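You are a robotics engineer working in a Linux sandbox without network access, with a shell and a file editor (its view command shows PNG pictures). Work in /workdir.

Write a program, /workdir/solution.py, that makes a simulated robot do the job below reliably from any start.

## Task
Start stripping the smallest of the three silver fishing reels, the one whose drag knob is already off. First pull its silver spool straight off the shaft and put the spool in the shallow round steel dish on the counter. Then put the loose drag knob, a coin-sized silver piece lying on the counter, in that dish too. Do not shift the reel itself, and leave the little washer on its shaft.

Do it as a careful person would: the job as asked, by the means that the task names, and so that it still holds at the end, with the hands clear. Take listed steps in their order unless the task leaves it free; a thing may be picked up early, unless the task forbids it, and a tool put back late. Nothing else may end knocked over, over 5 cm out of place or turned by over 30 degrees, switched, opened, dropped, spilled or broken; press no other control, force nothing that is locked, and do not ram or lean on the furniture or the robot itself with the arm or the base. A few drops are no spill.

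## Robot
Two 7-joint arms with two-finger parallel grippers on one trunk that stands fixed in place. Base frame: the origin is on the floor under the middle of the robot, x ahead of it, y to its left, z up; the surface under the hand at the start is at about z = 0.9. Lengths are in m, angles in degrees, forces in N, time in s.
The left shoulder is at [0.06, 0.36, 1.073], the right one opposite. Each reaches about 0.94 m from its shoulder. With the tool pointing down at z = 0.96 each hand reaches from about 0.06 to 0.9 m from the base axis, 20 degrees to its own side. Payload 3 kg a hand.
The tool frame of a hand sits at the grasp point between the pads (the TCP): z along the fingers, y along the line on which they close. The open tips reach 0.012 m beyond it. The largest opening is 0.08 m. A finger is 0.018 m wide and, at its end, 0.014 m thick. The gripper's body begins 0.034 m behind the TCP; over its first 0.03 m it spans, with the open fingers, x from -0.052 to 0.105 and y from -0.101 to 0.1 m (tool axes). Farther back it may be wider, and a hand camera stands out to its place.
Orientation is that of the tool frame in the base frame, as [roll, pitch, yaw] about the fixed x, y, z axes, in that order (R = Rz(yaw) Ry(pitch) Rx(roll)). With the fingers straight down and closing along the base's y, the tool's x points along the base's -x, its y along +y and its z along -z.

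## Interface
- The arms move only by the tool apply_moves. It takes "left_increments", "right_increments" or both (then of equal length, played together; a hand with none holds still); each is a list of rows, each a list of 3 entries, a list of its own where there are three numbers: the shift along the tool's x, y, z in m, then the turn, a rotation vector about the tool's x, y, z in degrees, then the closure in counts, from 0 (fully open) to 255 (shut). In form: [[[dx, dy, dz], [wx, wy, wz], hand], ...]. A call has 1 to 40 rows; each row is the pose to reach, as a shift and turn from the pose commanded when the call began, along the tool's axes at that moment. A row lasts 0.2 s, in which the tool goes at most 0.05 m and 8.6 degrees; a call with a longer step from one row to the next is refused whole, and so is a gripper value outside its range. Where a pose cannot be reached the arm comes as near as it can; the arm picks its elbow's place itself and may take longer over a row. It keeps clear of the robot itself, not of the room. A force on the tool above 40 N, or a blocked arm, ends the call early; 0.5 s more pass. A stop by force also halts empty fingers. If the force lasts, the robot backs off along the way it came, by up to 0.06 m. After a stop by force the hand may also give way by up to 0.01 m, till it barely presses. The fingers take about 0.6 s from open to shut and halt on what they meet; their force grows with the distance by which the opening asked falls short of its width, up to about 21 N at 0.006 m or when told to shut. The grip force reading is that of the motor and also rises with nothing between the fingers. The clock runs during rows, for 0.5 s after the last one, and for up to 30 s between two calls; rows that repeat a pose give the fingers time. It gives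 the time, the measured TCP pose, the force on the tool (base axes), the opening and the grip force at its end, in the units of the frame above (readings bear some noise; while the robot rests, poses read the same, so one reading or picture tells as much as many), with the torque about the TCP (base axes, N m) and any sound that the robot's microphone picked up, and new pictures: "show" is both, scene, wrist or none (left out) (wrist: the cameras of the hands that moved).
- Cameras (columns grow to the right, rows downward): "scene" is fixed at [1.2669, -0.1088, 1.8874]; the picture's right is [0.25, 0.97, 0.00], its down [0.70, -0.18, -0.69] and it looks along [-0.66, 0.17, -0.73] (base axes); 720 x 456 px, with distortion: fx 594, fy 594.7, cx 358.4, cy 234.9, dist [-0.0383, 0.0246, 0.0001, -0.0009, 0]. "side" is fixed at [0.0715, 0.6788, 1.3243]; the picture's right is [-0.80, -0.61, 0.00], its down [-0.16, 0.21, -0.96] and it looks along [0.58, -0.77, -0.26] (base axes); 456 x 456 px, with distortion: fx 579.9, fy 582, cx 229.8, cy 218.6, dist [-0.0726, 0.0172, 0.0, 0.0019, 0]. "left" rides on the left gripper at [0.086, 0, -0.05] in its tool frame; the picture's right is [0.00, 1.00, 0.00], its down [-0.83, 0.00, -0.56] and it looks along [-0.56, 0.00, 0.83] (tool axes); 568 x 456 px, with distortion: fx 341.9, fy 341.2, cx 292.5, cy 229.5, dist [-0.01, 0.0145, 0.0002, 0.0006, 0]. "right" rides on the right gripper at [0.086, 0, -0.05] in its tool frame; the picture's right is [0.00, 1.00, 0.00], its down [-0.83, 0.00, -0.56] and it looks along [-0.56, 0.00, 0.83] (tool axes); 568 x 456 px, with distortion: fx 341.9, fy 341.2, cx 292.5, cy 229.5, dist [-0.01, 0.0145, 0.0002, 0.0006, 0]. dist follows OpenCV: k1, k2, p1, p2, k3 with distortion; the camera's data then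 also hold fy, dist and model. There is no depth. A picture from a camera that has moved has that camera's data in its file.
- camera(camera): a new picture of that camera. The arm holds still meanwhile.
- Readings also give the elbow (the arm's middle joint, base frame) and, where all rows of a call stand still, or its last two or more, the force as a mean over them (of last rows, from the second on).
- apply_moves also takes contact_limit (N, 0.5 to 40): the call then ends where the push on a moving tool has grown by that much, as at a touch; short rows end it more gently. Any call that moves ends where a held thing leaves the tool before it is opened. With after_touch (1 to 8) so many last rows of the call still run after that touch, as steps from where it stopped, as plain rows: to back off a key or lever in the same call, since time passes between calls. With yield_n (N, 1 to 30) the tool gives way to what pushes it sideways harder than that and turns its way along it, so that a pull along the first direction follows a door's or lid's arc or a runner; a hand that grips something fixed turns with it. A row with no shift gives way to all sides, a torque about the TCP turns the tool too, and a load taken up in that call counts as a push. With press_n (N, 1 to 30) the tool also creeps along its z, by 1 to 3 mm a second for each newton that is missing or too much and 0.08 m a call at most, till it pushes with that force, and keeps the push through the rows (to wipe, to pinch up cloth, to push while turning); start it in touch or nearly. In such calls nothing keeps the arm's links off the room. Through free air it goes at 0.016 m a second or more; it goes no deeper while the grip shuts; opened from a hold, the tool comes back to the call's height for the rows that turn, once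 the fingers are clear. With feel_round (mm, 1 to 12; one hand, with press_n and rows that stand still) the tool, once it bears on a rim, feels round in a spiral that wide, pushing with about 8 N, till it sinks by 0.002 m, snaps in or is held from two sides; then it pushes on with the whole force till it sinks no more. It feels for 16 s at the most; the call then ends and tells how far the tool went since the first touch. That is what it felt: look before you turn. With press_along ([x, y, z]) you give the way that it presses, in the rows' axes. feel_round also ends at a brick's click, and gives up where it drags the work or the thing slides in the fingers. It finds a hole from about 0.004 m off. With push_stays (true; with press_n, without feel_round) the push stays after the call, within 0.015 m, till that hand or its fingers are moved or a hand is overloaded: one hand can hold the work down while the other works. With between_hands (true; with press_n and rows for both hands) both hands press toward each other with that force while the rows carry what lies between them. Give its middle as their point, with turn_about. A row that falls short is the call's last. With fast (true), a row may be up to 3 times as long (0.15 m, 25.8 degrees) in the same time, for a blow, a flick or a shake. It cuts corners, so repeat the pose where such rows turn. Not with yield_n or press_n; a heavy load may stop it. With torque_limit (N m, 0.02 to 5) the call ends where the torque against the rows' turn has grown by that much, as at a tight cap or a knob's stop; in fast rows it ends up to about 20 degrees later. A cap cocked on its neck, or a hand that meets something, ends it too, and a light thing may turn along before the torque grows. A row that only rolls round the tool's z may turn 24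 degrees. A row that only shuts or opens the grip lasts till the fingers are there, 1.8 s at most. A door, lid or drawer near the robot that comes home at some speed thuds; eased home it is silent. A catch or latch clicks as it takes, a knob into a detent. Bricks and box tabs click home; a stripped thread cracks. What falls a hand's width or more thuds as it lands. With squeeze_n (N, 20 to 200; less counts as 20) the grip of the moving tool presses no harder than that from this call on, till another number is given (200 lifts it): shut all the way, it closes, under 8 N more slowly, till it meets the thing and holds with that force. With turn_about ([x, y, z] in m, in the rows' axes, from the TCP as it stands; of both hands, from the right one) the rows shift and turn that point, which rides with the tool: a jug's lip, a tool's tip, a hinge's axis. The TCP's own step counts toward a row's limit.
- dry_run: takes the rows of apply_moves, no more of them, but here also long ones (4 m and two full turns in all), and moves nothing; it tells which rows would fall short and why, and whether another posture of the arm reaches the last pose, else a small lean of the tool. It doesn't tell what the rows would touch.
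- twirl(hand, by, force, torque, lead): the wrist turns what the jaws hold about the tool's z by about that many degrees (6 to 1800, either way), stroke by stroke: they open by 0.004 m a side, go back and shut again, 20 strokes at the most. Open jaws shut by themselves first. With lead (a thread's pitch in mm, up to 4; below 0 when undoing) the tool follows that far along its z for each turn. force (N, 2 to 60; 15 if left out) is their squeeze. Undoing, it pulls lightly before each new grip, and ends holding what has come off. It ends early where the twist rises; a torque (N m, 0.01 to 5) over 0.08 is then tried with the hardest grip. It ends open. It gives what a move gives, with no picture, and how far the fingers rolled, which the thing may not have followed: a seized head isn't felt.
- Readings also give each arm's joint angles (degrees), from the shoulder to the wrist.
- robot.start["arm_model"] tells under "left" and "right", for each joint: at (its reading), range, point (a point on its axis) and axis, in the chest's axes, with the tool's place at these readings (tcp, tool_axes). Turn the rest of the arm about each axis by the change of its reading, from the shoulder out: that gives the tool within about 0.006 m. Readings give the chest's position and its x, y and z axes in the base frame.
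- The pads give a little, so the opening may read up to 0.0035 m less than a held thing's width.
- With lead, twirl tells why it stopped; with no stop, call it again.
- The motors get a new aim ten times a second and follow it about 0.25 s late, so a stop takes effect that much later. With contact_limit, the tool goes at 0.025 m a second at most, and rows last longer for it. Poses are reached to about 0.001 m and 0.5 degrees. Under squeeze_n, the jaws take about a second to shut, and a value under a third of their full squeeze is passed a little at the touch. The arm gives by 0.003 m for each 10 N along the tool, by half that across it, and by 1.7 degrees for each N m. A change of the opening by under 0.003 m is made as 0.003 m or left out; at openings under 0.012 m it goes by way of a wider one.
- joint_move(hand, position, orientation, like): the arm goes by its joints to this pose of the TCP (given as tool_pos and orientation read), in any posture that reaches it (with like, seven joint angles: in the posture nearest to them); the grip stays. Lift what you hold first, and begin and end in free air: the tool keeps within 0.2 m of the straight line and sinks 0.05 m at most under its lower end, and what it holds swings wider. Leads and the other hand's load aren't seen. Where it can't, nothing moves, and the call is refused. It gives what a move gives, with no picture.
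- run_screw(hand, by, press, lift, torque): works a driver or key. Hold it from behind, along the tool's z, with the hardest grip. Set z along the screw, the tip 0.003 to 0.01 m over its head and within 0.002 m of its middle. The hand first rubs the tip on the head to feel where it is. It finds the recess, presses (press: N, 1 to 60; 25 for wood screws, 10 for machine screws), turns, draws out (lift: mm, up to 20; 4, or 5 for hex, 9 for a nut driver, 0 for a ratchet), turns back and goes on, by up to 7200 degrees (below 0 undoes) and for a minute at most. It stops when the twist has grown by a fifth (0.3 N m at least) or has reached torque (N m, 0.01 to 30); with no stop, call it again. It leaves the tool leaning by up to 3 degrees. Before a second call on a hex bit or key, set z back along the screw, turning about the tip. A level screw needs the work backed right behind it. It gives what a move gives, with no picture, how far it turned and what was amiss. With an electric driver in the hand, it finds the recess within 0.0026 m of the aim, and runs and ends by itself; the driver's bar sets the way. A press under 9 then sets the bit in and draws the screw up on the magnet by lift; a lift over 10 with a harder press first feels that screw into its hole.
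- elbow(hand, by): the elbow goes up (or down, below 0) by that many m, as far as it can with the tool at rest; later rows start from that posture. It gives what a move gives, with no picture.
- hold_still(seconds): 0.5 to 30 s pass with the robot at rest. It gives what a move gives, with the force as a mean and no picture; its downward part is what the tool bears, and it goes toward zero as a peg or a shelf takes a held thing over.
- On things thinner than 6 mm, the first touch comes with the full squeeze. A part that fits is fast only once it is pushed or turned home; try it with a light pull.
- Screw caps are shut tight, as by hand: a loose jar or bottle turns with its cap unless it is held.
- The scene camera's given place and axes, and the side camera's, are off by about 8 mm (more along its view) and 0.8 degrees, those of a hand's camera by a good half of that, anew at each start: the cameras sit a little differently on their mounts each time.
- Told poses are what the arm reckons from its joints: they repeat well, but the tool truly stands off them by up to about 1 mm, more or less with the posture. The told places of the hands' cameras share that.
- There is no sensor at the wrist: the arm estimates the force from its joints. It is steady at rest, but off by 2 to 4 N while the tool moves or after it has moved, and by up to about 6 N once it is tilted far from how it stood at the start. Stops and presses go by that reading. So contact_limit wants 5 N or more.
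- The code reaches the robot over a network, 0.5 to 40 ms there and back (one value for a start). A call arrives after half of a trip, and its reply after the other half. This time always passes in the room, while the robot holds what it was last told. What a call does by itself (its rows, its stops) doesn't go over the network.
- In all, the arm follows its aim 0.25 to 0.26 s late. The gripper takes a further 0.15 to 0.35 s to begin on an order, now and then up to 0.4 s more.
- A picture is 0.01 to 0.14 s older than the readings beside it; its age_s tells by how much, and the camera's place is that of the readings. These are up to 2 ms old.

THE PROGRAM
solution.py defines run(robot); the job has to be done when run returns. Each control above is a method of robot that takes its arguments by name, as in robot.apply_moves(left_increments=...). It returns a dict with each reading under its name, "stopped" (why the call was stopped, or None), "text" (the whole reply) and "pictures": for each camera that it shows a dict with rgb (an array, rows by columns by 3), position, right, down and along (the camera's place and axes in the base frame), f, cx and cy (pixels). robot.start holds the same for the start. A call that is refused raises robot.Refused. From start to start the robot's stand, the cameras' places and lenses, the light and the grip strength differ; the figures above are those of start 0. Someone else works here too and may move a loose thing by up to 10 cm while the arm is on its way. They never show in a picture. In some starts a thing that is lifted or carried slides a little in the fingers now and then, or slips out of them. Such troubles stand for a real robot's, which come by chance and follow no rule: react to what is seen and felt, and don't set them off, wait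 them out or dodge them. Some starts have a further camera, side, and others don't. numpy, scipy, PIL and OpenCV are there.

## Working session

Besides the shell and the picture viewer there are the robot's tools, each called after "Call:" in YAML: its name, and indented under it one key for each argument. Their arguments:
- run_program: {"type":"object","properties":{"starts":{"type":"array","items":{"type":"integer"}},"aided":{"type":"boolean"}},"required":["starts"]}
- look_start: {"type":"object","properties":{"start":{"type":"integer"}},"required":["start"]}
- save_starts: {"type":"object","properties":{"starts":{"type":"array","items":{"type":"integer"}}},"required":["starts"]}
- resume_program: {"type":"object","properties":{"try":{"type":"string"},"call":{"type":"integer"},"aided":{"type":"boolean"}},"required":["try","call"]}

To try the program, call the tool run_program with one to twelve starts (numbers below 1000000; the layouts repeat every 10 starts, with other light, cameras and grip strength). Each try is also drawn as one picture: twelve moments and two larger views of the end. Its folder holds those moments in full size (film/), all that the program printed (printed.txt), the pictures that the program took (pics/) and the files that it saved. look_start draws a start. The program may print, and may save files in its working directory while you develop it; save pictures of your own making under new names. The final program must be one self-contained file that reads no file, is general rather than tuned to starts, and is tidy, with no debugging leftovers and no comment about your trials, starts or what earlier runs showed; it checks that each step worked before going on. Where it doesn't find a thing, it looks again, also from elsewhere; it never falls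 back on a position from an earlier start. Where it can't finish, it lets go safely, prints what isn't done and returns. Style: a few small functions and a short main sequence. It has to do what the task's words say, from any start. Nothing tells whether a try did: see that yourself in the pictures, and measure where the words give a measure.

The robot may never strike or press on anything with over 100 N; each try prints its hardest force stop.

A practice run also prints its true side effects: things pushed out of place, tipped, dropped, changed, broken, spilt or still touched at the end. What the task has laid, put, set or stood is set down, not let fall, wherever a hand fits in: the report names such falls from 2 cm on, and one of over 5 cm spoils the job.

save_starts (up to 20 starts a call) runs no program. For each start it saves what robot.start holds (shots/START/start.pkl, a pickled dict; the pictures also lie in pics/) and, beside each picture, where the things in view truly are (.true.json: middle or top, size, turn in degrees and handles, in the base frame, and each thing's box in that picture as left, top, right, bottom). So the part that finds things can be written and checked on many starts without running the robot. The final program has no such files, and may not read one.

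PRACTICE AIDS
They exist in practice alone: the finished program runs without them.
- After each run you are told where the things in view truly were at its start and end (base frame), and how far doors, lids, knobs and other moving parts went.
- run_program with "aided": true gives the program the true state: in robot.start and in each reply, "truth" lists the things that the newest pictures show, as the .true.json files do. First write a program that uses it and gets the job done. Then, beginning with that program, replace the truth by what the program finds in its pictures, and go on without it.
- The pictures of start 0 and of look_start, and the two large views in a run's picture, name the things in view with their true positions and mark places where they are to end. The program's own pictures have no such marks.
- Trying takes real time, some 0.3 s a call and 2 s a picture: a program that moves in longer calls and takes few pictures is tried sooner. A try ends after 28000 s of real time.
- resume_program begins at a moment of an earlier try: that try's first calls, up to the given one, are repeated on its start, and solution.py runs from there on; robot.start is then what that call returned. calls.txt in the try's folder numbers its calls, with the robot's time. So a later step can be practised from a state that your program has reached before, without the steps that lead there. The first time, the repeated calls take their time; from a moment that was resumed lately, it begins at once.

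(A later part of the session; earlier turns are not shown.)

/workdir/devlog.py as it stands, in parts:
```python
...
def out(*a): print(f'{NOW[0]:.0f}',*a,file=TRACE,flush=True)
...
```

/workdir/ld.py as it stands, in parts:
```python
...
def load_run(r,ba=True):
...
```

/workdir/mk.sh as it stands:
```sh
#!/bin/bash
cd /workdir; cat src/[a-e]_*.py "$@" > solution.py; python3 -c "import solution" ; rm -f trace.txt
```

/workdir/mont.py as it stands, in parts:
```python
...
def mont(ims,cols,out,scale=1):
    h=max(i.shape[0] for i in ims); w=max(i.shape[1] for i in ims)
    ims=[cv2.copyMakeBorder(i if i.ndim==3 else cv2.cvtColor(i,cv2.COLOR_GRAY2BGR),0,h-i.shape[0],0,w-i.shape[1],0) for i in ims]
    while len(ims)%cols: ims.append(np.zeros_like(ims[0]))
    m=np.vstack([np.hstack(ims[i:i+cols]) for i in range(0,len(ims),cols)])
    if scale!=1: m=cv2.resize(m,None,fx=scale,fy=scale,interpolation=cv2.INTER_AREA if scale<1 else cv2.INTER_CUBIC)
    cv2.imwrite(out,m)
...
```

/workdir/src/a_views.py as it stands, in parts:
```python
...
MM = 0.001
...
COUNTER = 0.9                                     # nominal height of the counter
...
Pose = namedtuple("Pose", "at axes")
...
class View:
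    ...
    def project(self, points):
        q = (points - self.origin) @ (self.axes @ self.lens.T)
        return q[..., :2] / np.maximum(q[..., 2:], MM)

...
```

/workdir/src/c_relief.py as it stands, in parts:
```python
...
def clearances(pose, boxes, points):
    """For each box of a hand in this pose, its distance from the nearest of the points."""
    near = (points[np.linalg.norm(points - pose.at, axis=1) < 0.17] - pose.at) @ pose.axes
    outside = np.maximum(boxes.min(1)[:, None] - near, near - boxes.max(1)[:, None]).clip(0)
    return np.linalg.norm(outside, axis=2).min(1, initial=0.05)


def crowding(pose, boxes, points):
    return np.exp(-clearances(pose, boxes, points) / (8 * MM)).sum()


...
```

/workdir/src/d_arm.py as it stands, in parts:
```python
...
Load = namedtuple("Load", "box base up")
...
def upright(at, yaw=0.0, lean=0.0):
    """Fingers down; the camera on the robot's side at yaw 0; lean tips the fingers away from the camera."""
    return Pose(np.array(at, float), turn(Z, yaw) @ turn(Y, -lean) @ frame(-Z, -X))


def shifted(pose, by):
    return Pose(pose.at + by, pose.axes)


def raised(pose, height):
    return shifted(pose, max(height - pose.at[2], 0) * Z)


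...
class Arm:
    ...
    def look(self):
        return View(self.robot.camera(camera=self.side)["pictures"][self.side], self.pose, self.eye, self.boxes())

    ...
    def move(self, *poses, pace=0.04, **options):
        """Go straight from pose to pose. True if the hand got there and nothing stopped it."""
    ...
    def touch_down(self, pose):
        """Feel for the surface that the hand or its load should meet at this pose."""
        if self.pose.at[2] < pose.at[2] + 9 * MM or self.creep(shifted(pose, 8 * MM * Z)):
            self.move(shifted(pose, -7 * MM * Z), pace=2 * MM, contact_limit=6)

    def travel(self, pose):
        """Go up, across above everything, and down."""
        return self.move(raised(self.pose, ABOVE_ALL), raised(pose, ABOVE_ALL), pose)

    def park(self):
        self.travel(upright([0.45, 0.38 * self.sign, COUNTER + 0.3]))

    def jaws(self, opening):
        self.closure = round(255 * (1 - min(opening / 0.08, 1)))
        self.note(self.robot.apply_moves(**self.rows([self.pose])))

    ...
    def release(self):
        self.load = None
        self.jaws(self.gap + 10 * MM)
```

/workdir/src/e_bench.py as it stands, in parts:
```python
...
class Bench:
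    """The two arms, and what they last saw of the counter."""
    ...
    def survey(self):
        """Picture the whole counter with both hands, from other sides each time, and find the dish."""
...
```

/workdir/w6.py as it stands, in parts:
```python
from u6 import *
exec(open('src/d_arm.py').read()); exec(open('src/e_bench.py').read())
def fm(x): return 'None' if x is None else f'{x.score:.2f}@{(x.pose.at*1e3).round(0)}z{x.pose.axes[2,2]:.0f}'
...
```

Call:
run_program:
  starts: [4]
  aided: true

```text
start 4: the program ran to its end; ended at 611 s after 489 calls; force stops 0; side effects: none; picture: runs/015_start4/film.png
truly, at the start (base frame, m): small silver reel middle [0.694, 0.114, 0.938], turned -103.0 degrees; small silver reel spool middle [0.722, 0.131, 0.962], turned -103.0 degrees; parts dish middle [0.473, -0.05, 0.911], turned -90.0 degrees; small silver reel drag knob middle [0.757, 0.035, 0.906], turned -90.0 degrees; medium silver reel drag knob middle [0.773, -0.131, 0.99], turned -129.0 degrees; crumpled tissue middle [0.665, -0.222, 0.912], its own corners [[0.686, -0.151, 0.911], [0.731, -0.171, 0.914], [0.639, -0.288, 0.9], [0.619, -0.294, 0.91]], 20% lying open; medium silver reel spool middle [0.766, -0.146, 0.97], turned -129.0 degrees; large silver reel bail middle [0.748, -0.29, 0.996], turned to -0.0 degrees (shut 0.0, open 118.0); medium silver reel rotor middle [0.761, -0.159, 0.953], turned to -0.0 degrees (shut 0.0, open 360.0); large silver reel drag knob middle [0.777, -0.266, 1.005], turned -115.0 degrees; medium silver reel bail middle [0.788, -0.158, 0.979], turned to -0.0 degrees (shut 0.0, open 118.0); bronze reel bail middle [0.701, 0.398, 1.0], turned to -0.0 degrees (shut 0.0, open 118.0); bronze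 reel drag knob middle [0.678, 0.428, 1.002], turned -93.0 degrees; medium silver reel middle [0.73, -0.149, 0.943], turned -129.0 degrees; bronze reel spool middle [0.682, 0.41, 0.98], turned -93.0 degrees; large silver reel spool middle [0.775, -0.285, 0.982], turned -115.0 degrees
truly, at the end (base frame, m): small silver reel middle [0.693, 0.113, 0.938], turned -105.0 degrees; small silver reel spool middle [0.459, -0.028, 0.923], turned -151.0 degrees; parts dish middle [0.467, -0.043, 0.911], turned -91.0 degrees; small silver reel drag knob middle [0.758, 0.035, 0.906], turned -106.0 degrees; bronze reel drag knob middle [0.678, 0.428, 1.002], turned -93.0 degrees; bronze reel spool middle [0.682, 0.41, 0.98], turned -93.0 degrees; bronze reel bail middle [0.701, 0.398, 1.0], turned to -0.0 degrees (shut 0.0, open 118.0); crumpled tissue middle [0.665, -0.222, 0.912], its own corners [[0.686, -0.151, 0.911], [0.731, -0.171, 0.914], [0.639, -0.288, 0.9], [0.619, -0.294, 0.91]], 20% lying open; bronze reel rotor middle [0.686, 0.394, 0.96], turned to -0.0 degrees (shut 0.0, open 360.0); large silver reel bail middle [0.748, -0.29, 0.996], turned to -0.0 degrees (shut 0.0, open 118.0); bronze reel middle [0.648, 0.382, 0.949], turned -93.0 degrees; large silver reel drag knob middle [0.777, -0.266, 1.005], turned -115.0 degrees; bronze reel anti-reverse switch middle [0.714, 0.378, 0.944], turned to -22.0 degrees (shut -22.0, open 22.0); bronze reel crank middle [0.688, 0.417, 0.917], turned to -0.0 degrees (shut 0.0, open 360.0); large silver reel spool middle [0.775, -0.285, 0.982], turned -115.0 degrees; large silver reel rotor middle [0.773, -0.302, 0.962], turned to 0.0 degrees (shut 0.0, open 360.0)
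truly, parts that move: large silver reel bail turns from 0 (shut) to 118 (open) degrees: -0 at the start, -0 to -0 on the way, -0 at the end; medium silver reel rotor turns from 0 (shut) to 360 (open) degrees: -0 at the start, -0 to -0 on the way, -0 at the end; medium silver reel bail turns from 0 (shut) to 118 (open) degrees: -0 at the start, -0 to -0 on the way, -0 at the end; bronze reel bail turns from 0 (shut) to 118 (open) degrees: -0 at the start, -0 to -0 on the way, -0 at the end; bronze reel rotor turns from 0 (shut) to 360 (open) degrees: -0 at the start, -0 to -0 on the way, -0 at the end; bronze reel anti-reverse switch turns from -22 (shut) to 22 (open) degrees: -22 at the start, -22 to -22 on the way, -22 at the end; bronze reel crank turns from 0 (shut) to 360 (open) degrees: -0 at the start, -0 to -0 on the way, -0 at the end; bronze reel grip turns from 0 (shut) to 360 (open) degrees: 0 at the start, 0 to 0 on the way, 0 at the end
```

```bash
cd /workdir; cut -c1-210 runs/015_start4/trace.txt | grep -v "knobless\|dish"
```

```text
81 shut right 0.0021 [650.4 124.3 947.1]y-85
83 spool_on_shaft [720.4 130.3 961.9]y-7 
90 shut left 0.0429 [720.3 134.7 967.6]y77
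94 draw_spool True 
103 plan_set_down [462.1 -31.1 931.5]y33 
107 carry z [956, 956, 956, 956, 956, 956, 956, 956, 956, 956, 956, 956, 956, 956]
112 touch [462.4 -31.6 931.7]y33
113 set_down True 
168 best_match spool 20 0.53@[458.4 -28.5 921.3]z1 
168 best_match drag knob 20 0.61@[757.4  35.5 897.3]z1 
168 plan_grasp left w27 90 0 
205 still_there drag knob 3 0.42@[757.1  35.  900.1]z1 
210 touch [757.9  35.  912.5]y90
210 still_there drag knob 1 0.46@[757.8  33.9 900.5]z1 
211 shut left 0.0263 [757.8  35.  912.5]y90
211 pick_up drag knob left 
213 STOP stopped in row 4 (left hand): the held thing left the tool; the comman [ 757.9   35.4 1043. ]y90
213 short left [ 757.9   35.4 1043. ]y90 [ 757.8   35.  1050. ]y90
215 short left [ 716.    -5.1 1044.5]y112 [ 420. -300. 1050.]y-90
216 short left [ 708.1  -12.9 1042.5]y115 [ 420. -300.  972.]y90
218 short left [ 708.3  -13.4 1042.7]y115 [ 420. -330. 1100.]y-90
219 short left [ 708.1  -13.2 1048.9]y115 [ 450.  380. 1200.]y-0
277 TRUTH {'name': 'small silver reel drag knob', 'centre': [0.758, 0.035, 0.906], 'size': [0.027, 0.027, 0.012], 'yaw': -106.0, 'tilt': 0, 'foot_top_z': [0.9, 0.912]}
277 best_match drag knob 20 0.55@[757.9  34.9 897.9]z1 
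286 short right [ 700.5   26.1 1088. ]y-88 [ 707.9   31.6 1060. ]y-90
287 short right [ 701.    25.  1087.9]y-88 [ 757.9   31.6 1060. ]y-90
287 short right [ 709.5   25.5 1066.5]y-88 [757.9  31.6 963.5]y-90
287 still_there drag knob 3 0.63@[757.5  35.2 900.6]z1 
291 pick_up drag knob None 
294 short right [ 723.8   26.  1028.3]y-89 [ 450. -380. 1200.]y-0
305 short left [ 502.8  193.1 1189.5]y0 [ 550.  180. 1190.]y-0
306 short left [ 502.6  193.2 1189.6]y-0 [ 660.  140. 1190.]y-0
306 short left [ 502.6  193.2 1189.6]y-0 [ 480.  100. 1190.]y-0
307 short left [ 502.6  193.2 1189.6]y-0 [ 600.   60. 1190.]y-0
308 short left [ 502.6  193.2 1189.6]y-0 [ 400.   20. 1190.]y-0
344 TRUTH {'name': 'small silver reel drag knob', 'centre': [0.758, 0.035, 0.906], 'size': [0.027, 0.027, 0.012], 'yaw': -106.0, 'tilt': 0, 'foot_top_z': [0.9, 0.912]}
344 best_match drag knob 20 0.63@[757.2  35.3 898.2]z1 
351 short right [ 700.7   24.3 1092.1]y-88 [ 707.2   31.9 1060. ]y-90
352 short right [ 701.2   23.7 1091. ]y-88 [ 757.2   31.9 1060. ]y-90
353 short right [ 709.4   23.8 1068.9]y-88 [757.2  31.9 963.5]y-90
353 still_there drag knob 3 0.61@[757.2  35.6 901.4]z1 
356 pick_up drag knob None 
359 short right [ 724.1   25.8 1021.5]y-89 [ 450. -380. 1200.]y-0
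370 short left [ 533.5  184.4 1189.1]y-30 [ 550.  180. 1190.]y-30
371 short left [ 533.6  184.9 1189.6]y-30 [ 660.  140. 1190.]y-30
372 short left [ 532.5  183.8 1189.6]y-30 [ 480.  100. 1190.]y-30
372 short left [ 532.6  183.8 1189.6]y-30 [ 600.   60. 1190.]y-30
373 short left [ 532.6  183.8 1189.6]y-30 [ 400.   20. 1190.]y-30
410 TRUTH {'name': 'small silver reel drag knob', 'centre': [0.758, 0.035, 0.906], 'size': [0.027, 0.027, 0.012], 'yaw': -106.0, 'tilt': 0, 'foot_top_z': [0.9, 0.912]}
410 best_match drag knob 20 0.59@[757.9  35.5 897.3]z1 
418 short right [ 700.5   24.9 1090.8]y-88 [ 707.9   32.1 1060. ]y-90
419 short right [ 700.6   24.9 1089.7]y-88 [ 757.9   32.1 1060. ]y-90
420 short right [ 713.2   25.9 1057.9]y-88 [757.9  32.1 963.5]y-90
420 still_there drag knob 3 0.61@[757.7  34.9 900.7]z1 
423 pick_up drag knob None 
426 short right [ 725.3   26.2 1021.4]y-89 [ 450. -380. 1200.]y-0
438 short left [ 532.7  184.1 1190.4]y-60 [ 550.  180. 1190.]y-60
439 short left [ 532.7  184.1 1190.3]y-60 [ 660.  140. 1190.]y-60
440 short left [ 532.7  184.1 1190.3]y-60 [ 480.  100. 1190.]y-60
440 short left [ 532.7  184.1 1190.3]y-60 [ 600.   60. 1190.]y-60
441 short left [ 532.7  184.1 1190.3]y-60 [ 400.   20. 1190.]y-60
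478 TRUTH {'name': 'small silver reel drag knob', 'centre': [0.758, 0.035, 0.906], 'size': [0.027, 0.027, 0.012], 'yaw': -106.0, 'tilt': 0, 'foot_top_z': [0.9, 0.912]}
478 best_match drag knob 20 0.47@[758.5  35.1 897.3]z1 
486 short right [ 700.8   24.1 1091.1]y-88 [ 708.5   31.7 1060. ]y-90
487 short right [ 701.5   23.  1090.6]y-88 [ 758.5   31.7 1060. ]y-90
488 short right [ 709.5   23.8 1068.5]y-88 [758.5  31.7 963.5]y-90
488 still_there drag knob 3 0.64@[757.5  35.5 901.7]z1 
492 pick_up drag knob None 
495 short right [ 724.6   24.9 1020.9]y-88 [ 450. -380. 1200.]y-0
505 short left [ 505.1  192.1 1190.3]y0 [ 550.  180. 1190.]y-0
506 short left [ 504.6  192.  1190.4]y0 [ 660.  140. 1190.]y-0
507 short left [ 504.6  192.1 1190.3]y0 [ 480.  100. 1190.]y-0
507 short left [ 504.6  192.1 1190.4]y0 [ 600.   60. 1190.]y-0
508 short left [ 504.6  192.1 1190.4]y0 [ 400.   20. 1190.]y-0
544 TRUTH {'name': 'small silver reel drag knob', 'centre': [0.758, 0.035, 0.906], 'size': [0.027, 0.027, 0.012], 'yaw': -106.0, 'tilt': 0, 'foot_top_z': [0.9, 0.912]}
544 best_match drag knob 20 0.61@[757.4  35.2 898.3]z1 
551 short right [ 700.5   25.3 1091.7]y-88 [ 707.4   31.8 1060. ]y-90
552 short right [ 700.4   25.2 1090.6]y-88 [ 757.4   31.8 1060. ]y-90
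553 short right [ 708.7   25.  1068.7]y-88 [757.4  31.8 963.5]y-90
553 still_there drag knob 3 0.62@[757.4  35.2 900.6]z1 
557 pick_up drag knob None 
560 short right [ 726.5   26.  1012.7]y-89 [ 450. -380. 1200.]y-0
571 short left [ 537.9  183.9 1189.2]y-30 [ 550.  180. 1190.]y-30
572 short left [ 537.5  183.9 1189.3]y-30 [ 660.  140. 1190.]y-30
572 short left [ 537.5  184.  1189.3]y-30 [ 480.  100. 1190.]y-30
573 short left [ 537.5  184.  1189.3]y-30 [ 600.   60. 1190.]y-30
574 short left [ 536.4  183.2 1189.2]y-30 [ 400.   20. 1190.]y-30
611 TRUTH {'name': 'small silver reel drag knob', 'centre': [0.758, 0.035, 0.906], 'size': [0.027, 0.027, 0.012], 'yaw': -106.0, 'tilt': 0, 'foot_top_z': [0.9, 0.912]}
```

```bash
cd /workdir; python3 - <<'E'
p='src/c_relief.py'; s=open(p).read()
s=s.replace("    return np.exp(-clearances(pose, boxes, points) / (8 * MM)).sum()","    return ((5 * MM / (clearances(pose, boxes, points) + MM)) ** 2).sum()")
open(p,'w').write(s)
p='src/d_arm.py'; s=open(p).read()
s=s.replace('''        self.travel(upright([0.45, 0.38 * self.sign, COUNTER + 0.3]))
''','''        home = upright([0.45, 0.38 * self.sign, COUNTER + 0.3])
        return self.travel(home) or self.move(home)
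''')
open(p,'w').write(s)
E
cat > exp3.py <<'E'

def truth(robot,arm,name='small silver reel drag knob'):
    for k in range(3):
        for c in (arm.side,'scene'):
            for t in robot.camera(camera=c).get('truth') or []:
                if t['name']==name: return t
        arm.move(shifted(arm.pose,0.05*Z))
def _run(robot):
    bench = Bench(robot); arm = bench.arms[1]; bench.arms[0].park()
    arm.travel(upright([0.68,-0.02,1.08],90))
    for trial in range(13):
        t = truth(robot, arm); c = np.array(t['centre']); rib = t['yaw'] + 120
        if t['tilt'] > 30: break
        mode = ('across','along','rib')[trial % 3] if trial else 'first'
        yaw = {'first': 90, 'along': (rib + 90 + 90) % 180 - 90}.get(mode, (rib + 90) % 180 - 90)
        g = upright([c[0], c[1], 0.912 + 0.004 * (mode == 'rib')], yaw)
        arm.jaws(0.018 if mode == 'rib' else 0.039)
        arm.move(raised(arm.pose, 1.06 if trial < 2 else 0.98), raised(g, 1.06 if trial < 2 else 0.98), shifted(g, 0.03 * Z)); arm.touch_down(g); z0 = arm.pose.at[2]
        arm.jaws(0); arm.load = Load(np.zeros((2, 3)), 0, 0); out('MODE', mode, round(z0*1e3,1), arm.gap); t0 = NOW[0]; grips(arm)
        a = Pose(np.array([0.42, -0.24, z0 + 0.026]), arm.pose.axes); b = shifted(a, -0.1 * Y)
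        if trial == 0: arm.move(shifted(arm.pose, 0.026 * Z), Pose(np.array([0.53, -0.02, z0 + 0.026]), a.axes), Pose(np.array([0.54, -0.2, z0 + 0.026]), a.axes), a, pace=0.02)
        else: arm.move(shifted(arm.pose, 0.026 * Z), a, pace=0.03)
        sl = []
        for k in range(6 if trial else 1):
            if not arm.load: break
            arm.move((b, a)[k % 2], pace=0.03)
            if arm.load:
                p = arm.pose; arm.touch_down(shifted(p, -0.026 * Z)); sl.append(round(float(arm.pose.at[2] - z0) * 1e3, 1))
                if k < 5 and trial: arm.move(p, pace=0.03)
        out('END', mode, 'held' if arm.load else 'LOST', round(NOW[0] - t0), sl)
        arm.release(); arm.move(shifted(arm.pose, 0.12 * Z))
    for trial in range(6):
        t = truth(robot, arm); out('TRUTH', t); c = np.array(t['centre'])
        if t['tilt'] > 60:
            for yaw in (-150, -100, -50, 0, 50, 100):
                for h in (0.15, 0.06, 0.025):
                    arm.move(upright(c + h * Z, yaw)); flipped(arm)
            arm.park(); bench.survey(); return
        g = upright([c[0], c[1]-0.003, 0.9135], -90, 12); arm.jaws(0.039); arm.move(raised(g, 1.0), shifted(g, 0.03 * Z)); arm.touch_down(g); arm.jaws(0)
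        arm.move(raised(arm.pose, 0.98), upright([0.42, -0.3, 1.0], -90, -30), upright([0.42, -0.3, 1.0], -90, -105), upright([0.42, -0.3, 0.972], -90, -105), pace=0.02)
        arm.jaws(0.06); arm.move(upright([0.42, -0.33, 1.1], -90, -60), upright([0.42, -0.33, 1.1], -90, 0))
def flipped(arm): arm.look()
def grips(arm): arm.look()
E
./mk.sh devlog.py exp3.py
```

```text
(no output)
```

Call:
run_program:
  starts: [3]
  aided: true

```text
start 3: the program ran to its end; ended at 591 s after 429 calls; force stops 1, the hardest at 40 N; side effects: none; picture: runs/016_start3/film.png
truly, at the start (base frame, m): small silver reel middle [0.644, 0.064, 0.938], turned -103.0 degrees; small silver reel spool middle [0.672, 0.081, 0.962], turned -103.0 degrees; parts dish middle [0.423, -0.1, 0.911], turned -90.0 degrees; small silver reel drag knob middle [0.707, -0.015, 0.906], turned -90.0 degrees; bronze reel bail middle [0.651, 0.348, 1.0], turned to -0.0 degrees (shut 0.0, open 118.0); bronze reel drag knob middle [0.628, 0.378, 1.002], turned -93.0 degrees; bronze reel spool middle [0.632, 0.36, 0.98], turned -93.0 degrees; bronze reel rotor middle [0.636, 0.344, 0.96], turned to -0.0 degrees (shut 0.0, open 360.0); bronze reel anti-reverse switch middle [0.664, 0.328, 0.944], turned to -22.0 degrees (shut -22.0, open 22.0); bronze reel middle [0.598, 0.332, 0.949], turned -93.0 degrees; bronze reel crank middle [0.638, 0.367, 0.917], turned to -0.0 degrees (shut 0.0, open 360.0); small silver reel bail middle [0.691, 0.093, 0.959], turned to -0.0 degrees (shut 0.0, open 118.0); bronze reel grip middle [0.641, 0.421, 0.917], turned to 0.0 degrees (shut 0.0, open 360.0); small silver reel grip middle [0.687, 0.127, 0.913], turned to 0.0 degrees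 (shut 0.0, open 360.0); small silver reel rotor middle [0.673, 0.068, 0.946], turned to -0.0 degrees (shut 0.0, open 360.0); small silver reel crank middle [0.678, 0.085, 0.913], turned to -0.0 degrees (shut 0.0, open 360.0)
truly, at the end (base frame, m): small silver reel middle [0.644, 0.064, 0.938], turned -103.0 degrees; small silver reel spool middle [0.672, 0.081, 0.962], turned -103.0 degrees; parts dish middle [0.423, -0.1, 0.911], turned -90.0 degrees; small silver reel drag knob middle [0.335, -0.595, 0.906], turned 131.0 degrees; bronze reel drag knob middle [0.628, 0.378, 1.002], turned -93.0 degrees; bronze reel spool middle [0.632, 0.36, 0.98], turned -93.0 degrees; bronze reel bail middle [0.651, 0.348, 1.0], turned to -0.0 degrees (shut 0.0, open 118.0); bronze reel rotor middle [0.636, 0.344, 0.96], turned to -0.0 degrees (shut 0.0, open 360.0); large silver reel bail middle [0.698, -0.34, 0.996], turned to -0.0 degrees (shut 0.0, open 118.0); bronze reel middle [0.598, 0.332, 0.949], turned -93.0 degrees; bronze reel anti-reverse switch middle [0.664, 0.328, 0.944], turned to -22.0 degrees (shut -22.0, open 22.0); bronze reel crank middle [0.638, 0.367, 0.917], turned to -0.0 degrees (shut 0.0, open 360.0); bronze reel grip middle [0.641, 0.421, 0.917], turned to 0.0 degrees (shut 0.0, open 360.0); large silver reel drag knob middle [0.727, -0.316, 1.005], turned -115.0 degrees; crumpled tissue middle [0.615, -0.272, 0.912], its own corners [[0.636, -0.201, 0.911], [0.681, -0.221, 0.914], [0.589, -0.338, 0.9], [0.569, -0.344, 0.91]], 20% lying open; large silver reel spool middle [0.725, -0.335, 0.982], turned -115.0 degrees
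truly, parts that move: bronze reel bail turns from 0 (shut) to 118 (open) degrees: -0 at the start, -0 to -0 on the way, -0 at the end; bronze reel rotor turns from 0 (shut) to 360 (open) degrees: -0 at the start, -0 to -0 on the way, -0 at the end; bronze reel anti-reverse switch turns from -22 (shut) to 22 (open) degrees: -22 at the start, -22 to -22 on the way, -22 at the end; bronze reel crank turns from 0 (shut) to 360 (open) degrees: -0 at the start, -0 to -0 on the way, -0 at the end; small silver reel bail turns from 0 (shut) to 118 (open) degrees: -0 at the start, -0 to -0 on the way, -0 at the end; bronze reel grip turns from 0 (shut) to 360 (open) degrees: 0 at the start, 0 to 0 on the way, 0 at the end; small silver reel grip turns from 0 (shut) to 360 (open) degrees: 0 at the start, 0 to 0 on the way, 0 at the end; small silver reel rotor turns from 0 (shut) to 360 (open) degrees: -0 at the start, -0 to -0 on the way, -0 at the end
```

```bash
cd /workdir; cut -c1-190 runs/016_start3/trace.txt | grep -v "touch"
```

```text
15 MODE first 912.0 0.0262
21 STOP stopped in row 28 (right hand): the held thing left the tool; the comm [ 422.9 -239.3  937. ]y90
21 short right [ 422.9 -239.3  937. ]y90 [ 420. -240.  938.]y90
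21 END first LOST 6 []
35 MODE along 912.4 0.0265
57 STOP stopped in row 5 (right hand): the held thing left the tool; the comma [ 420.  -239.3  938.9]y-68
57 short right [ 420.  -239.3  938.9]y-68 [ 420.  -240.   938.4]y-68
57 END along LOST 22 [-0.1, -0.1, 0.1]
69 MODE rib 916.8 0.0044
105 END rib held 36 [0.9, 0.9, 1.1, 2.5, 2.5, 2.3]
115 MODE across 912.2 0.0265
152 END across held 37 [0.1, 0.1, -0.1, 0.0, 0.2, 0.2]
164 MODE along 912.4 0.0262
201 END along held 37 [0.0, 0.1, 0.0, 0.0, 0.0, 0.1]
212 MODE rib 916.7 0.0044
239 STOP stopped in row 5 (right hand): the held thing left the tool; the comma [ 419.7 -340.7  943. ]y-90
239 short right [ 419.7 -340.7  943. ]y-90 [ 420.  -340.   942.7]y-90
239 END rib LOST 26 [1.3, 1.1, 3.0, 3.0]
253 MODE across 912.4 0.0265
291 END across held 38 [-0.3, -0.1, -0.2, -0.1, -0.2, -0.3]
304 MODE along 912.3 0.0265
307 STOP stopped in row 1 (right hand): the held thing left the tool; the comma [ 419.6 -340.2  937.1]y-4
308 END along LOST 4 [24.8]
320 MODE rib 916.7 0.0044
323 STOP stopped in row 5 (right hand): the held thing left the tool; the comma [ 420.3 -339.6  942.2]y-80
323 short right [ 420.3 -339.6  942.2]y-80 [ 420.  -340.   942.7]y-80
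323 END rib LOST 3 []
333 MODE across 912.3 0.0265
352 STOP stopped in row 7 (right hand): the force on the tool passed its limit  [ 419.5 -340.1  912.3]y-85
371 END across held 38 [-0.2, 0.3, 0.0, -0.1, -0.1, -0.1]
383 MODE along 912.4 0.0265
398 STOP stopped in row 4 (right hand): the held thing left the tool; the comma [ 419.4 -317.7  938.7]y6
398 short right [ 419.4 -317.7  938.7]y6 [ 420.  -340.   938.4]y6
398 END along LOST 15 [-0.2, -0.2]
410 MODE rib 916.7 0.0044
443 END rib held 34 [4.5, 4.4, 4.5, 4.4, 4.5, 4.6]
454 MODE across 912.0 0.0262
491 END across held 37 [0.2, 0.3, 0.6, 0.3, 0.2, 0.4]
493 TRUTH {'name': 'small silver reel drag knob', 'centre': [0.421, -0.24, 0.906], 'size': [0.027, 0.027, 0.012], 'yaw': -11.0, 'tilt': 0, 'foot_top_z': [0.9, 0.912]}
506 STOP stopped in row 22 (right hand): the arm was blocked (hand on something [ 420.4 -301.4 1000.1]y87
506 short right [ 420.4 -301.4 1000.1]y87 [ 420. -300.  972.]y90
511 TRUTH {'name': 'small silver reel drag knob', 'centre': [0.335, -0.595, 0.906], 'size': [0.027, 0.027, 0.012], 'yaw': 131.0, 'tilt': 180, 'foot_top_z': [0.9, 0.912]}
591 best_match dish 20 0.69@[423.7 -99.9 897. ]z1 
```

```bash
cd /workdir; cat > w7.py <<'E'
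from u6 import *
L=load_run('runs/016_start3',ba=False)
def crop(e,c,r=0.028):
    v=e['view']; u=v.project(c); s=int(r*342/np.linalg.norm(v.origin-c))
    return cv2.resize(cv2.getRectSubPix(v.rgb[...,::-1].copy(),(2*s,2*s),tuple(map(float,u))),(260,260),interpolation=cv2.INTER_CUBIC)
F=[e for e in L if e['tag']=='flipped']; G=[e for e in L if e['tag']=='grips']
c=np.array([.335,-.595,.906])
ims=[crop(F[i],c) for i in (0,1,2,7,8,14)]+[crop(e,e['p']+e['R']@[0,0,.006]) for e in G[:6]]
mont(ims,6,'v/a.png')
E
python3 w7.py
```

```text
(no output)
```

View /workdir/v/a.png

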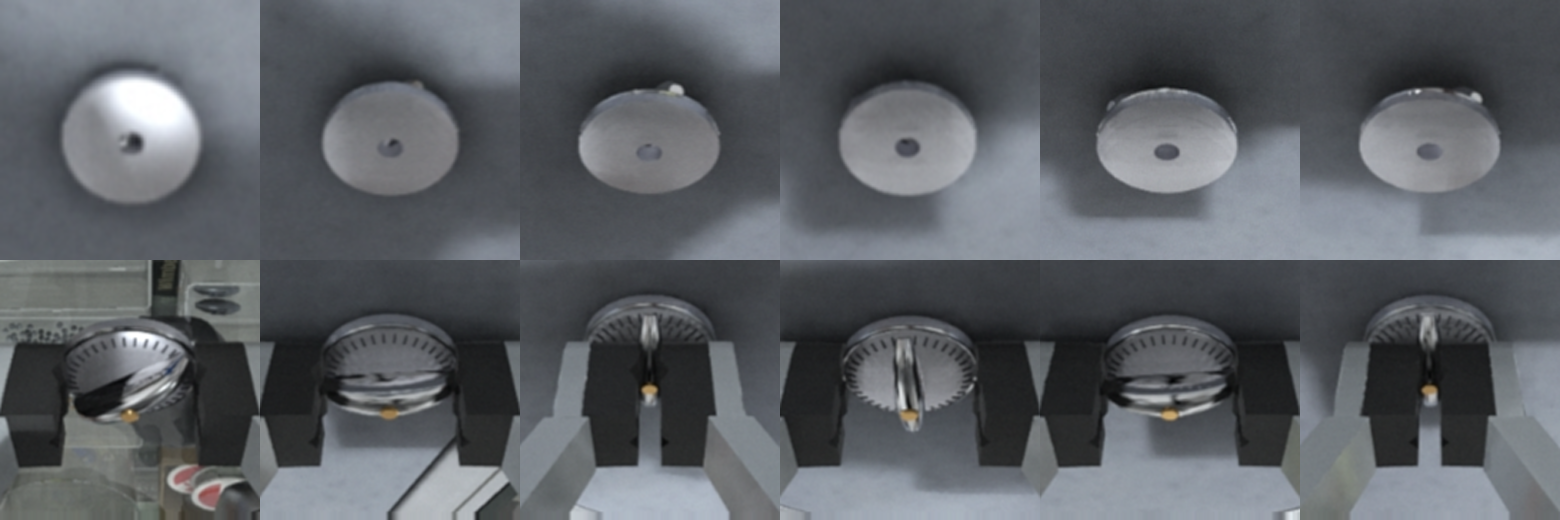

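```bash
cd /workdir; python3 - <<'E'
s=open('exp3.py').read()
s=s[:s.index('def _run')]+'''def _run(robot):
    bench = Bench(robot); arm = bench.arms[1]; bench.arms[0].park()
    arm.travel(upright([0.68,-0.02,1.08],90))
    for trial in range(33):
        t = truth(robot, arm); c = np.array(t['centre']); rib = t['yaw'] + 120
        if t['tilt'] > 30: out('TRUTH', t); break
        phi = (90, 0, 55, 30)[trial % 4]
        yaw = (rib + phi + 180) % 180 - 90 if trial else 75
        g = upright([c[0], c[1], 0.912], yaw); arm.jaws(0.039)
        arm.move(raised(arm.pose, 1.06 if trial < 2 else 0.98), raised(g, 1.06 if trial < 2 else 0.98), shifted(g, 0.02 * Z)); arm.touch_down(g); z0 = arm.pose.at[2]
        if not trial: t2 = truth(robot, arm)
        arm.jaws(0); arm.load = Load(np.zeros((2, 3)), 0, 0); t0 = NOW[0]; gap = arm.gap
        a = Pose(np.array([0.42, -0.26, z0 + 0.012]), arm.pose.axes); b = shifted(a, -0.08 * Y)
        if trial == 0: arm.move(shifted(arm.pose, 0.026 * Z), Pose(np.array([0.53, -0.02, z0 + 0.026]), a.axes), Pose(np.array([0.54, -0.2, z0 + 0.026]), a.axes), a, pace=0.02)
        else: arm.move(shifted(arm.pose, 0.012 * Z), *[a, b] * 14, pace=0.025)
        sl = None
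        if arm.load: arm.touch_down(shifted(arm.pose, -0.012 * Z)); sl = round(float(arm.pose.at[2] - z0) * 1e3, 1)
        out('END', phi if trial else 'first', gap, 'held' if arm.load else 'LOST', round(NOW[0] - t0), sl)
        arm.release(); arm.move(shifted(arm.pose, 0.1 * Z))
'''
open('exp4.py','w').write(s)
E
./mk.sh devlog.py exp4.py
```

```text
(no output)
```

Call:
run_program:
  starts: [3]
  aided: true

```text
start 3: the program ran to its end; ended at 1039 s after 383 calls; force stops 1, the hardest at 40 N; side effects: tissue scrap was pushed out of place; picture: runs/017_start3/film.png
truly, at the start (base frame, m): small silver reel middle [0.644, 0.064, 0.938], turned -103.0 degrees; small silver reel spool middle [0.672, 0.081, 0.962], turned -103.0 degrees; parts dish middle [0.423, -0.1, 0.911], turned -90.0 degrees; small silver reel drag knob middle [0.707, -0.015, 0.906], turned -90.0 degrees; bronze reel bail middle [0.651, 0.348, 1.0], turned to -0.0 degrees (shut 0.0, open 118.0); bronze reel drag knob middle [0.628, 0.378, 1.002], turned -93.0 degrees; bronze reel spool middle [0.632, 0.36, 0.98], turned -93.0 degrees; bronze reel rotor middle [0.636, 0.344, 0.96], turned to -0.0 degrees (shut 0.0, open 360.0); bronze reel anti-reverse switch middle [0.664, 0.328, 0.944], turned to -22.0 degrees (shut -22.0, open 22.0); bronze reel middle [0.598, 0.332, 0.949], turned -93.0 degrees; bronze reel crank middle [0.638, 0.367, 0.917], turned to -0.0 degrees (shut 0.0, open 360.0); small silver reel bail middle [0.691, 0.093, 0.959], turned to -0.0 degrees (shut 0.0, open 118.0); bronze reel grip middle [0.641, 0.421, 0.917], turned to 0.0 degrees (shut 0.0, open 360.0); small silver reel grip middle [0.687, 0.127, 0.913], turned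 to 0.0 degrees (shut 0.0, open 360.0); small silver reel rotor middle [0.673, 0.068, 0.946], turned to -0.0 degrees (shut 0.0, open 360.0); small silver reel crank middle [0.678, 0.085, 0.913], turned to -0.0 degrees (shut 0.0, open 360.0)
truly, at the end (base frame, m): small silver reel middle [0.615, 0.074, 0.938], turned -115.0 degrees; small silver reel spool middle [0.645, 0.085, 0.962], turned -115.0 degrees; parts dish middle [0.423, -0.1, 0.911], turned -90.0 degrees; small silver reel drag knob middle [0.42, -0.34, 0.906], turned 48.0 degrees; torn tissue scrap middle [0.443, -0.285, 0.903], its own corners [[0.467, -0.267, 0.902], [0.428, -0.256, 0.901], [0.426, -0.295, 0.902], [0.45, -0.317, 0.903]], 70% lying open; crumpled tissue middle [0.615, -0.272, 0.912], its own corners [[0.636, -0.201, 0.911], [0.681, -0.221, 0.914], [0.589, -0.338, 0.9], [0.569, -0.344, 0.91]], 20% lying open; bronze reel drag knob middle [0.628, 0.378, 1.002], turned -93.0 degrees; large silver reel bail middle [0.698, -0.34, 0.996], turned to -0.0 degrees (shut 0.0, open 118.0); bronze reel spool middle [0.632, 0.36, 0.98], turned -93.0 degrees; bronze reel bail middle [0.651, 0.348, 1.0], turned to -0.0 degrees (shut 0.0, open 118.0); pen middle [0.66, -0.46, 0.904], turned -145.0 degrees; large silver reel middle [0.688, -0.349, 0.951], turned -115.0 degrees; bronze reel rotor middle [0.636, 0.344, 0.96], turned to -0.0 degrees (shut 0.0, open 360.0); large silver reel spool middle [0.725, -0.335, 0.982], turned -115.0 degrees; large silver reel rotor middle [0.723, -0.352, 0.962], turned to 0.0 degrees (shut 0.0, open 360.0); large silver reel drag knob middle [0.727, -0.316, 1.005], turned -115.0 degrees
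truly, parts that move: bronze reel bail turns from 0 (shut) to 118 (open) degrees: -0 at the start, -0 to -0 on the way, -0 at the end; bronze reel rotor turns from 0 (shut) to 360 (open) degrees: -0 at the start, -0 to -0 on the way, -0 at the end; bronze reel anti-reverse switch turns from -22 (shut) to 22 (open) degrees: -22 at the start, -22 to -22 on the way, -22 at the end; bronze reel crank turns from 0 (shut) to 360 (open) degrees: -0 at the start, -0 to -0 on the way, -0 at the end; small silver reel bail turns from 0 (shut) to 118 (open) degrees: -0 at the start, -0 to -0 on the way, -0 at the end; bronze reel grip turns from 0 (shut) to 360 (open) degrees: 0 at the start, 0 to 0 on the way, 0 at the end; small silver reel grip turns from 0 (shut) to 360 (open) degrees: 0 at the start, 0 to 0 on the way, 0 at the end; small silver reel rotor turns from 0 (shut) to 360 (open) degrees: -0 at the start, -0 to -0 on the way, -0 at the end
```

```bash
cd /workdir; grep "END\|TRUTH" runs/017_start3/trace.txt | cut -d' ' -f3- | sort -n -s | tr '\n' ';'
```

```text
first 0.0 LOST 6 None;0 0.0265 LOST 15 None;0 0.0265 held 27 1.1;0 0.0265 held 27 0.9;0 0.0262 LOST 6 None;0 0.0262 LOST 4 None;0 0.0265 held 26 3.1;0 0.0262 held 27 3.3;0 0.0262 held 28 0.2;30 0.0248 held 27 1.2;30 0.0248 LOST 12 None;30 0.0248 LOST 3 None;30 0.0248 LOST 9 None;30 0.0248 LOST 7 None;30 0.0248 LOST 7 None;30 0.0248 held 28 0.1;30 0.0248 held 27 2.9;55 0.0262 held 27 0.2;55 0.0265 held 28 0.0;55 0.0262 held 28 0.0;55 0.0265 held 27 0.6;55 0.0265 held 25 10.7;55 0.0262 LOST 14 None;55 0.0265 held 27 0.4;55 0.0262 held 27 1.0;90 0.0265 LOST 19 None;90 0.0262 LOST 4 None;90 0.0262 LOST 2 None;90 0.0262 held 27 -0.1;90 0.0262 LOST 24 None;90 0.0262 held 27 0.3;90 0.0265 held 28 0.0;90 0.0265 held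 27 0.2;
```

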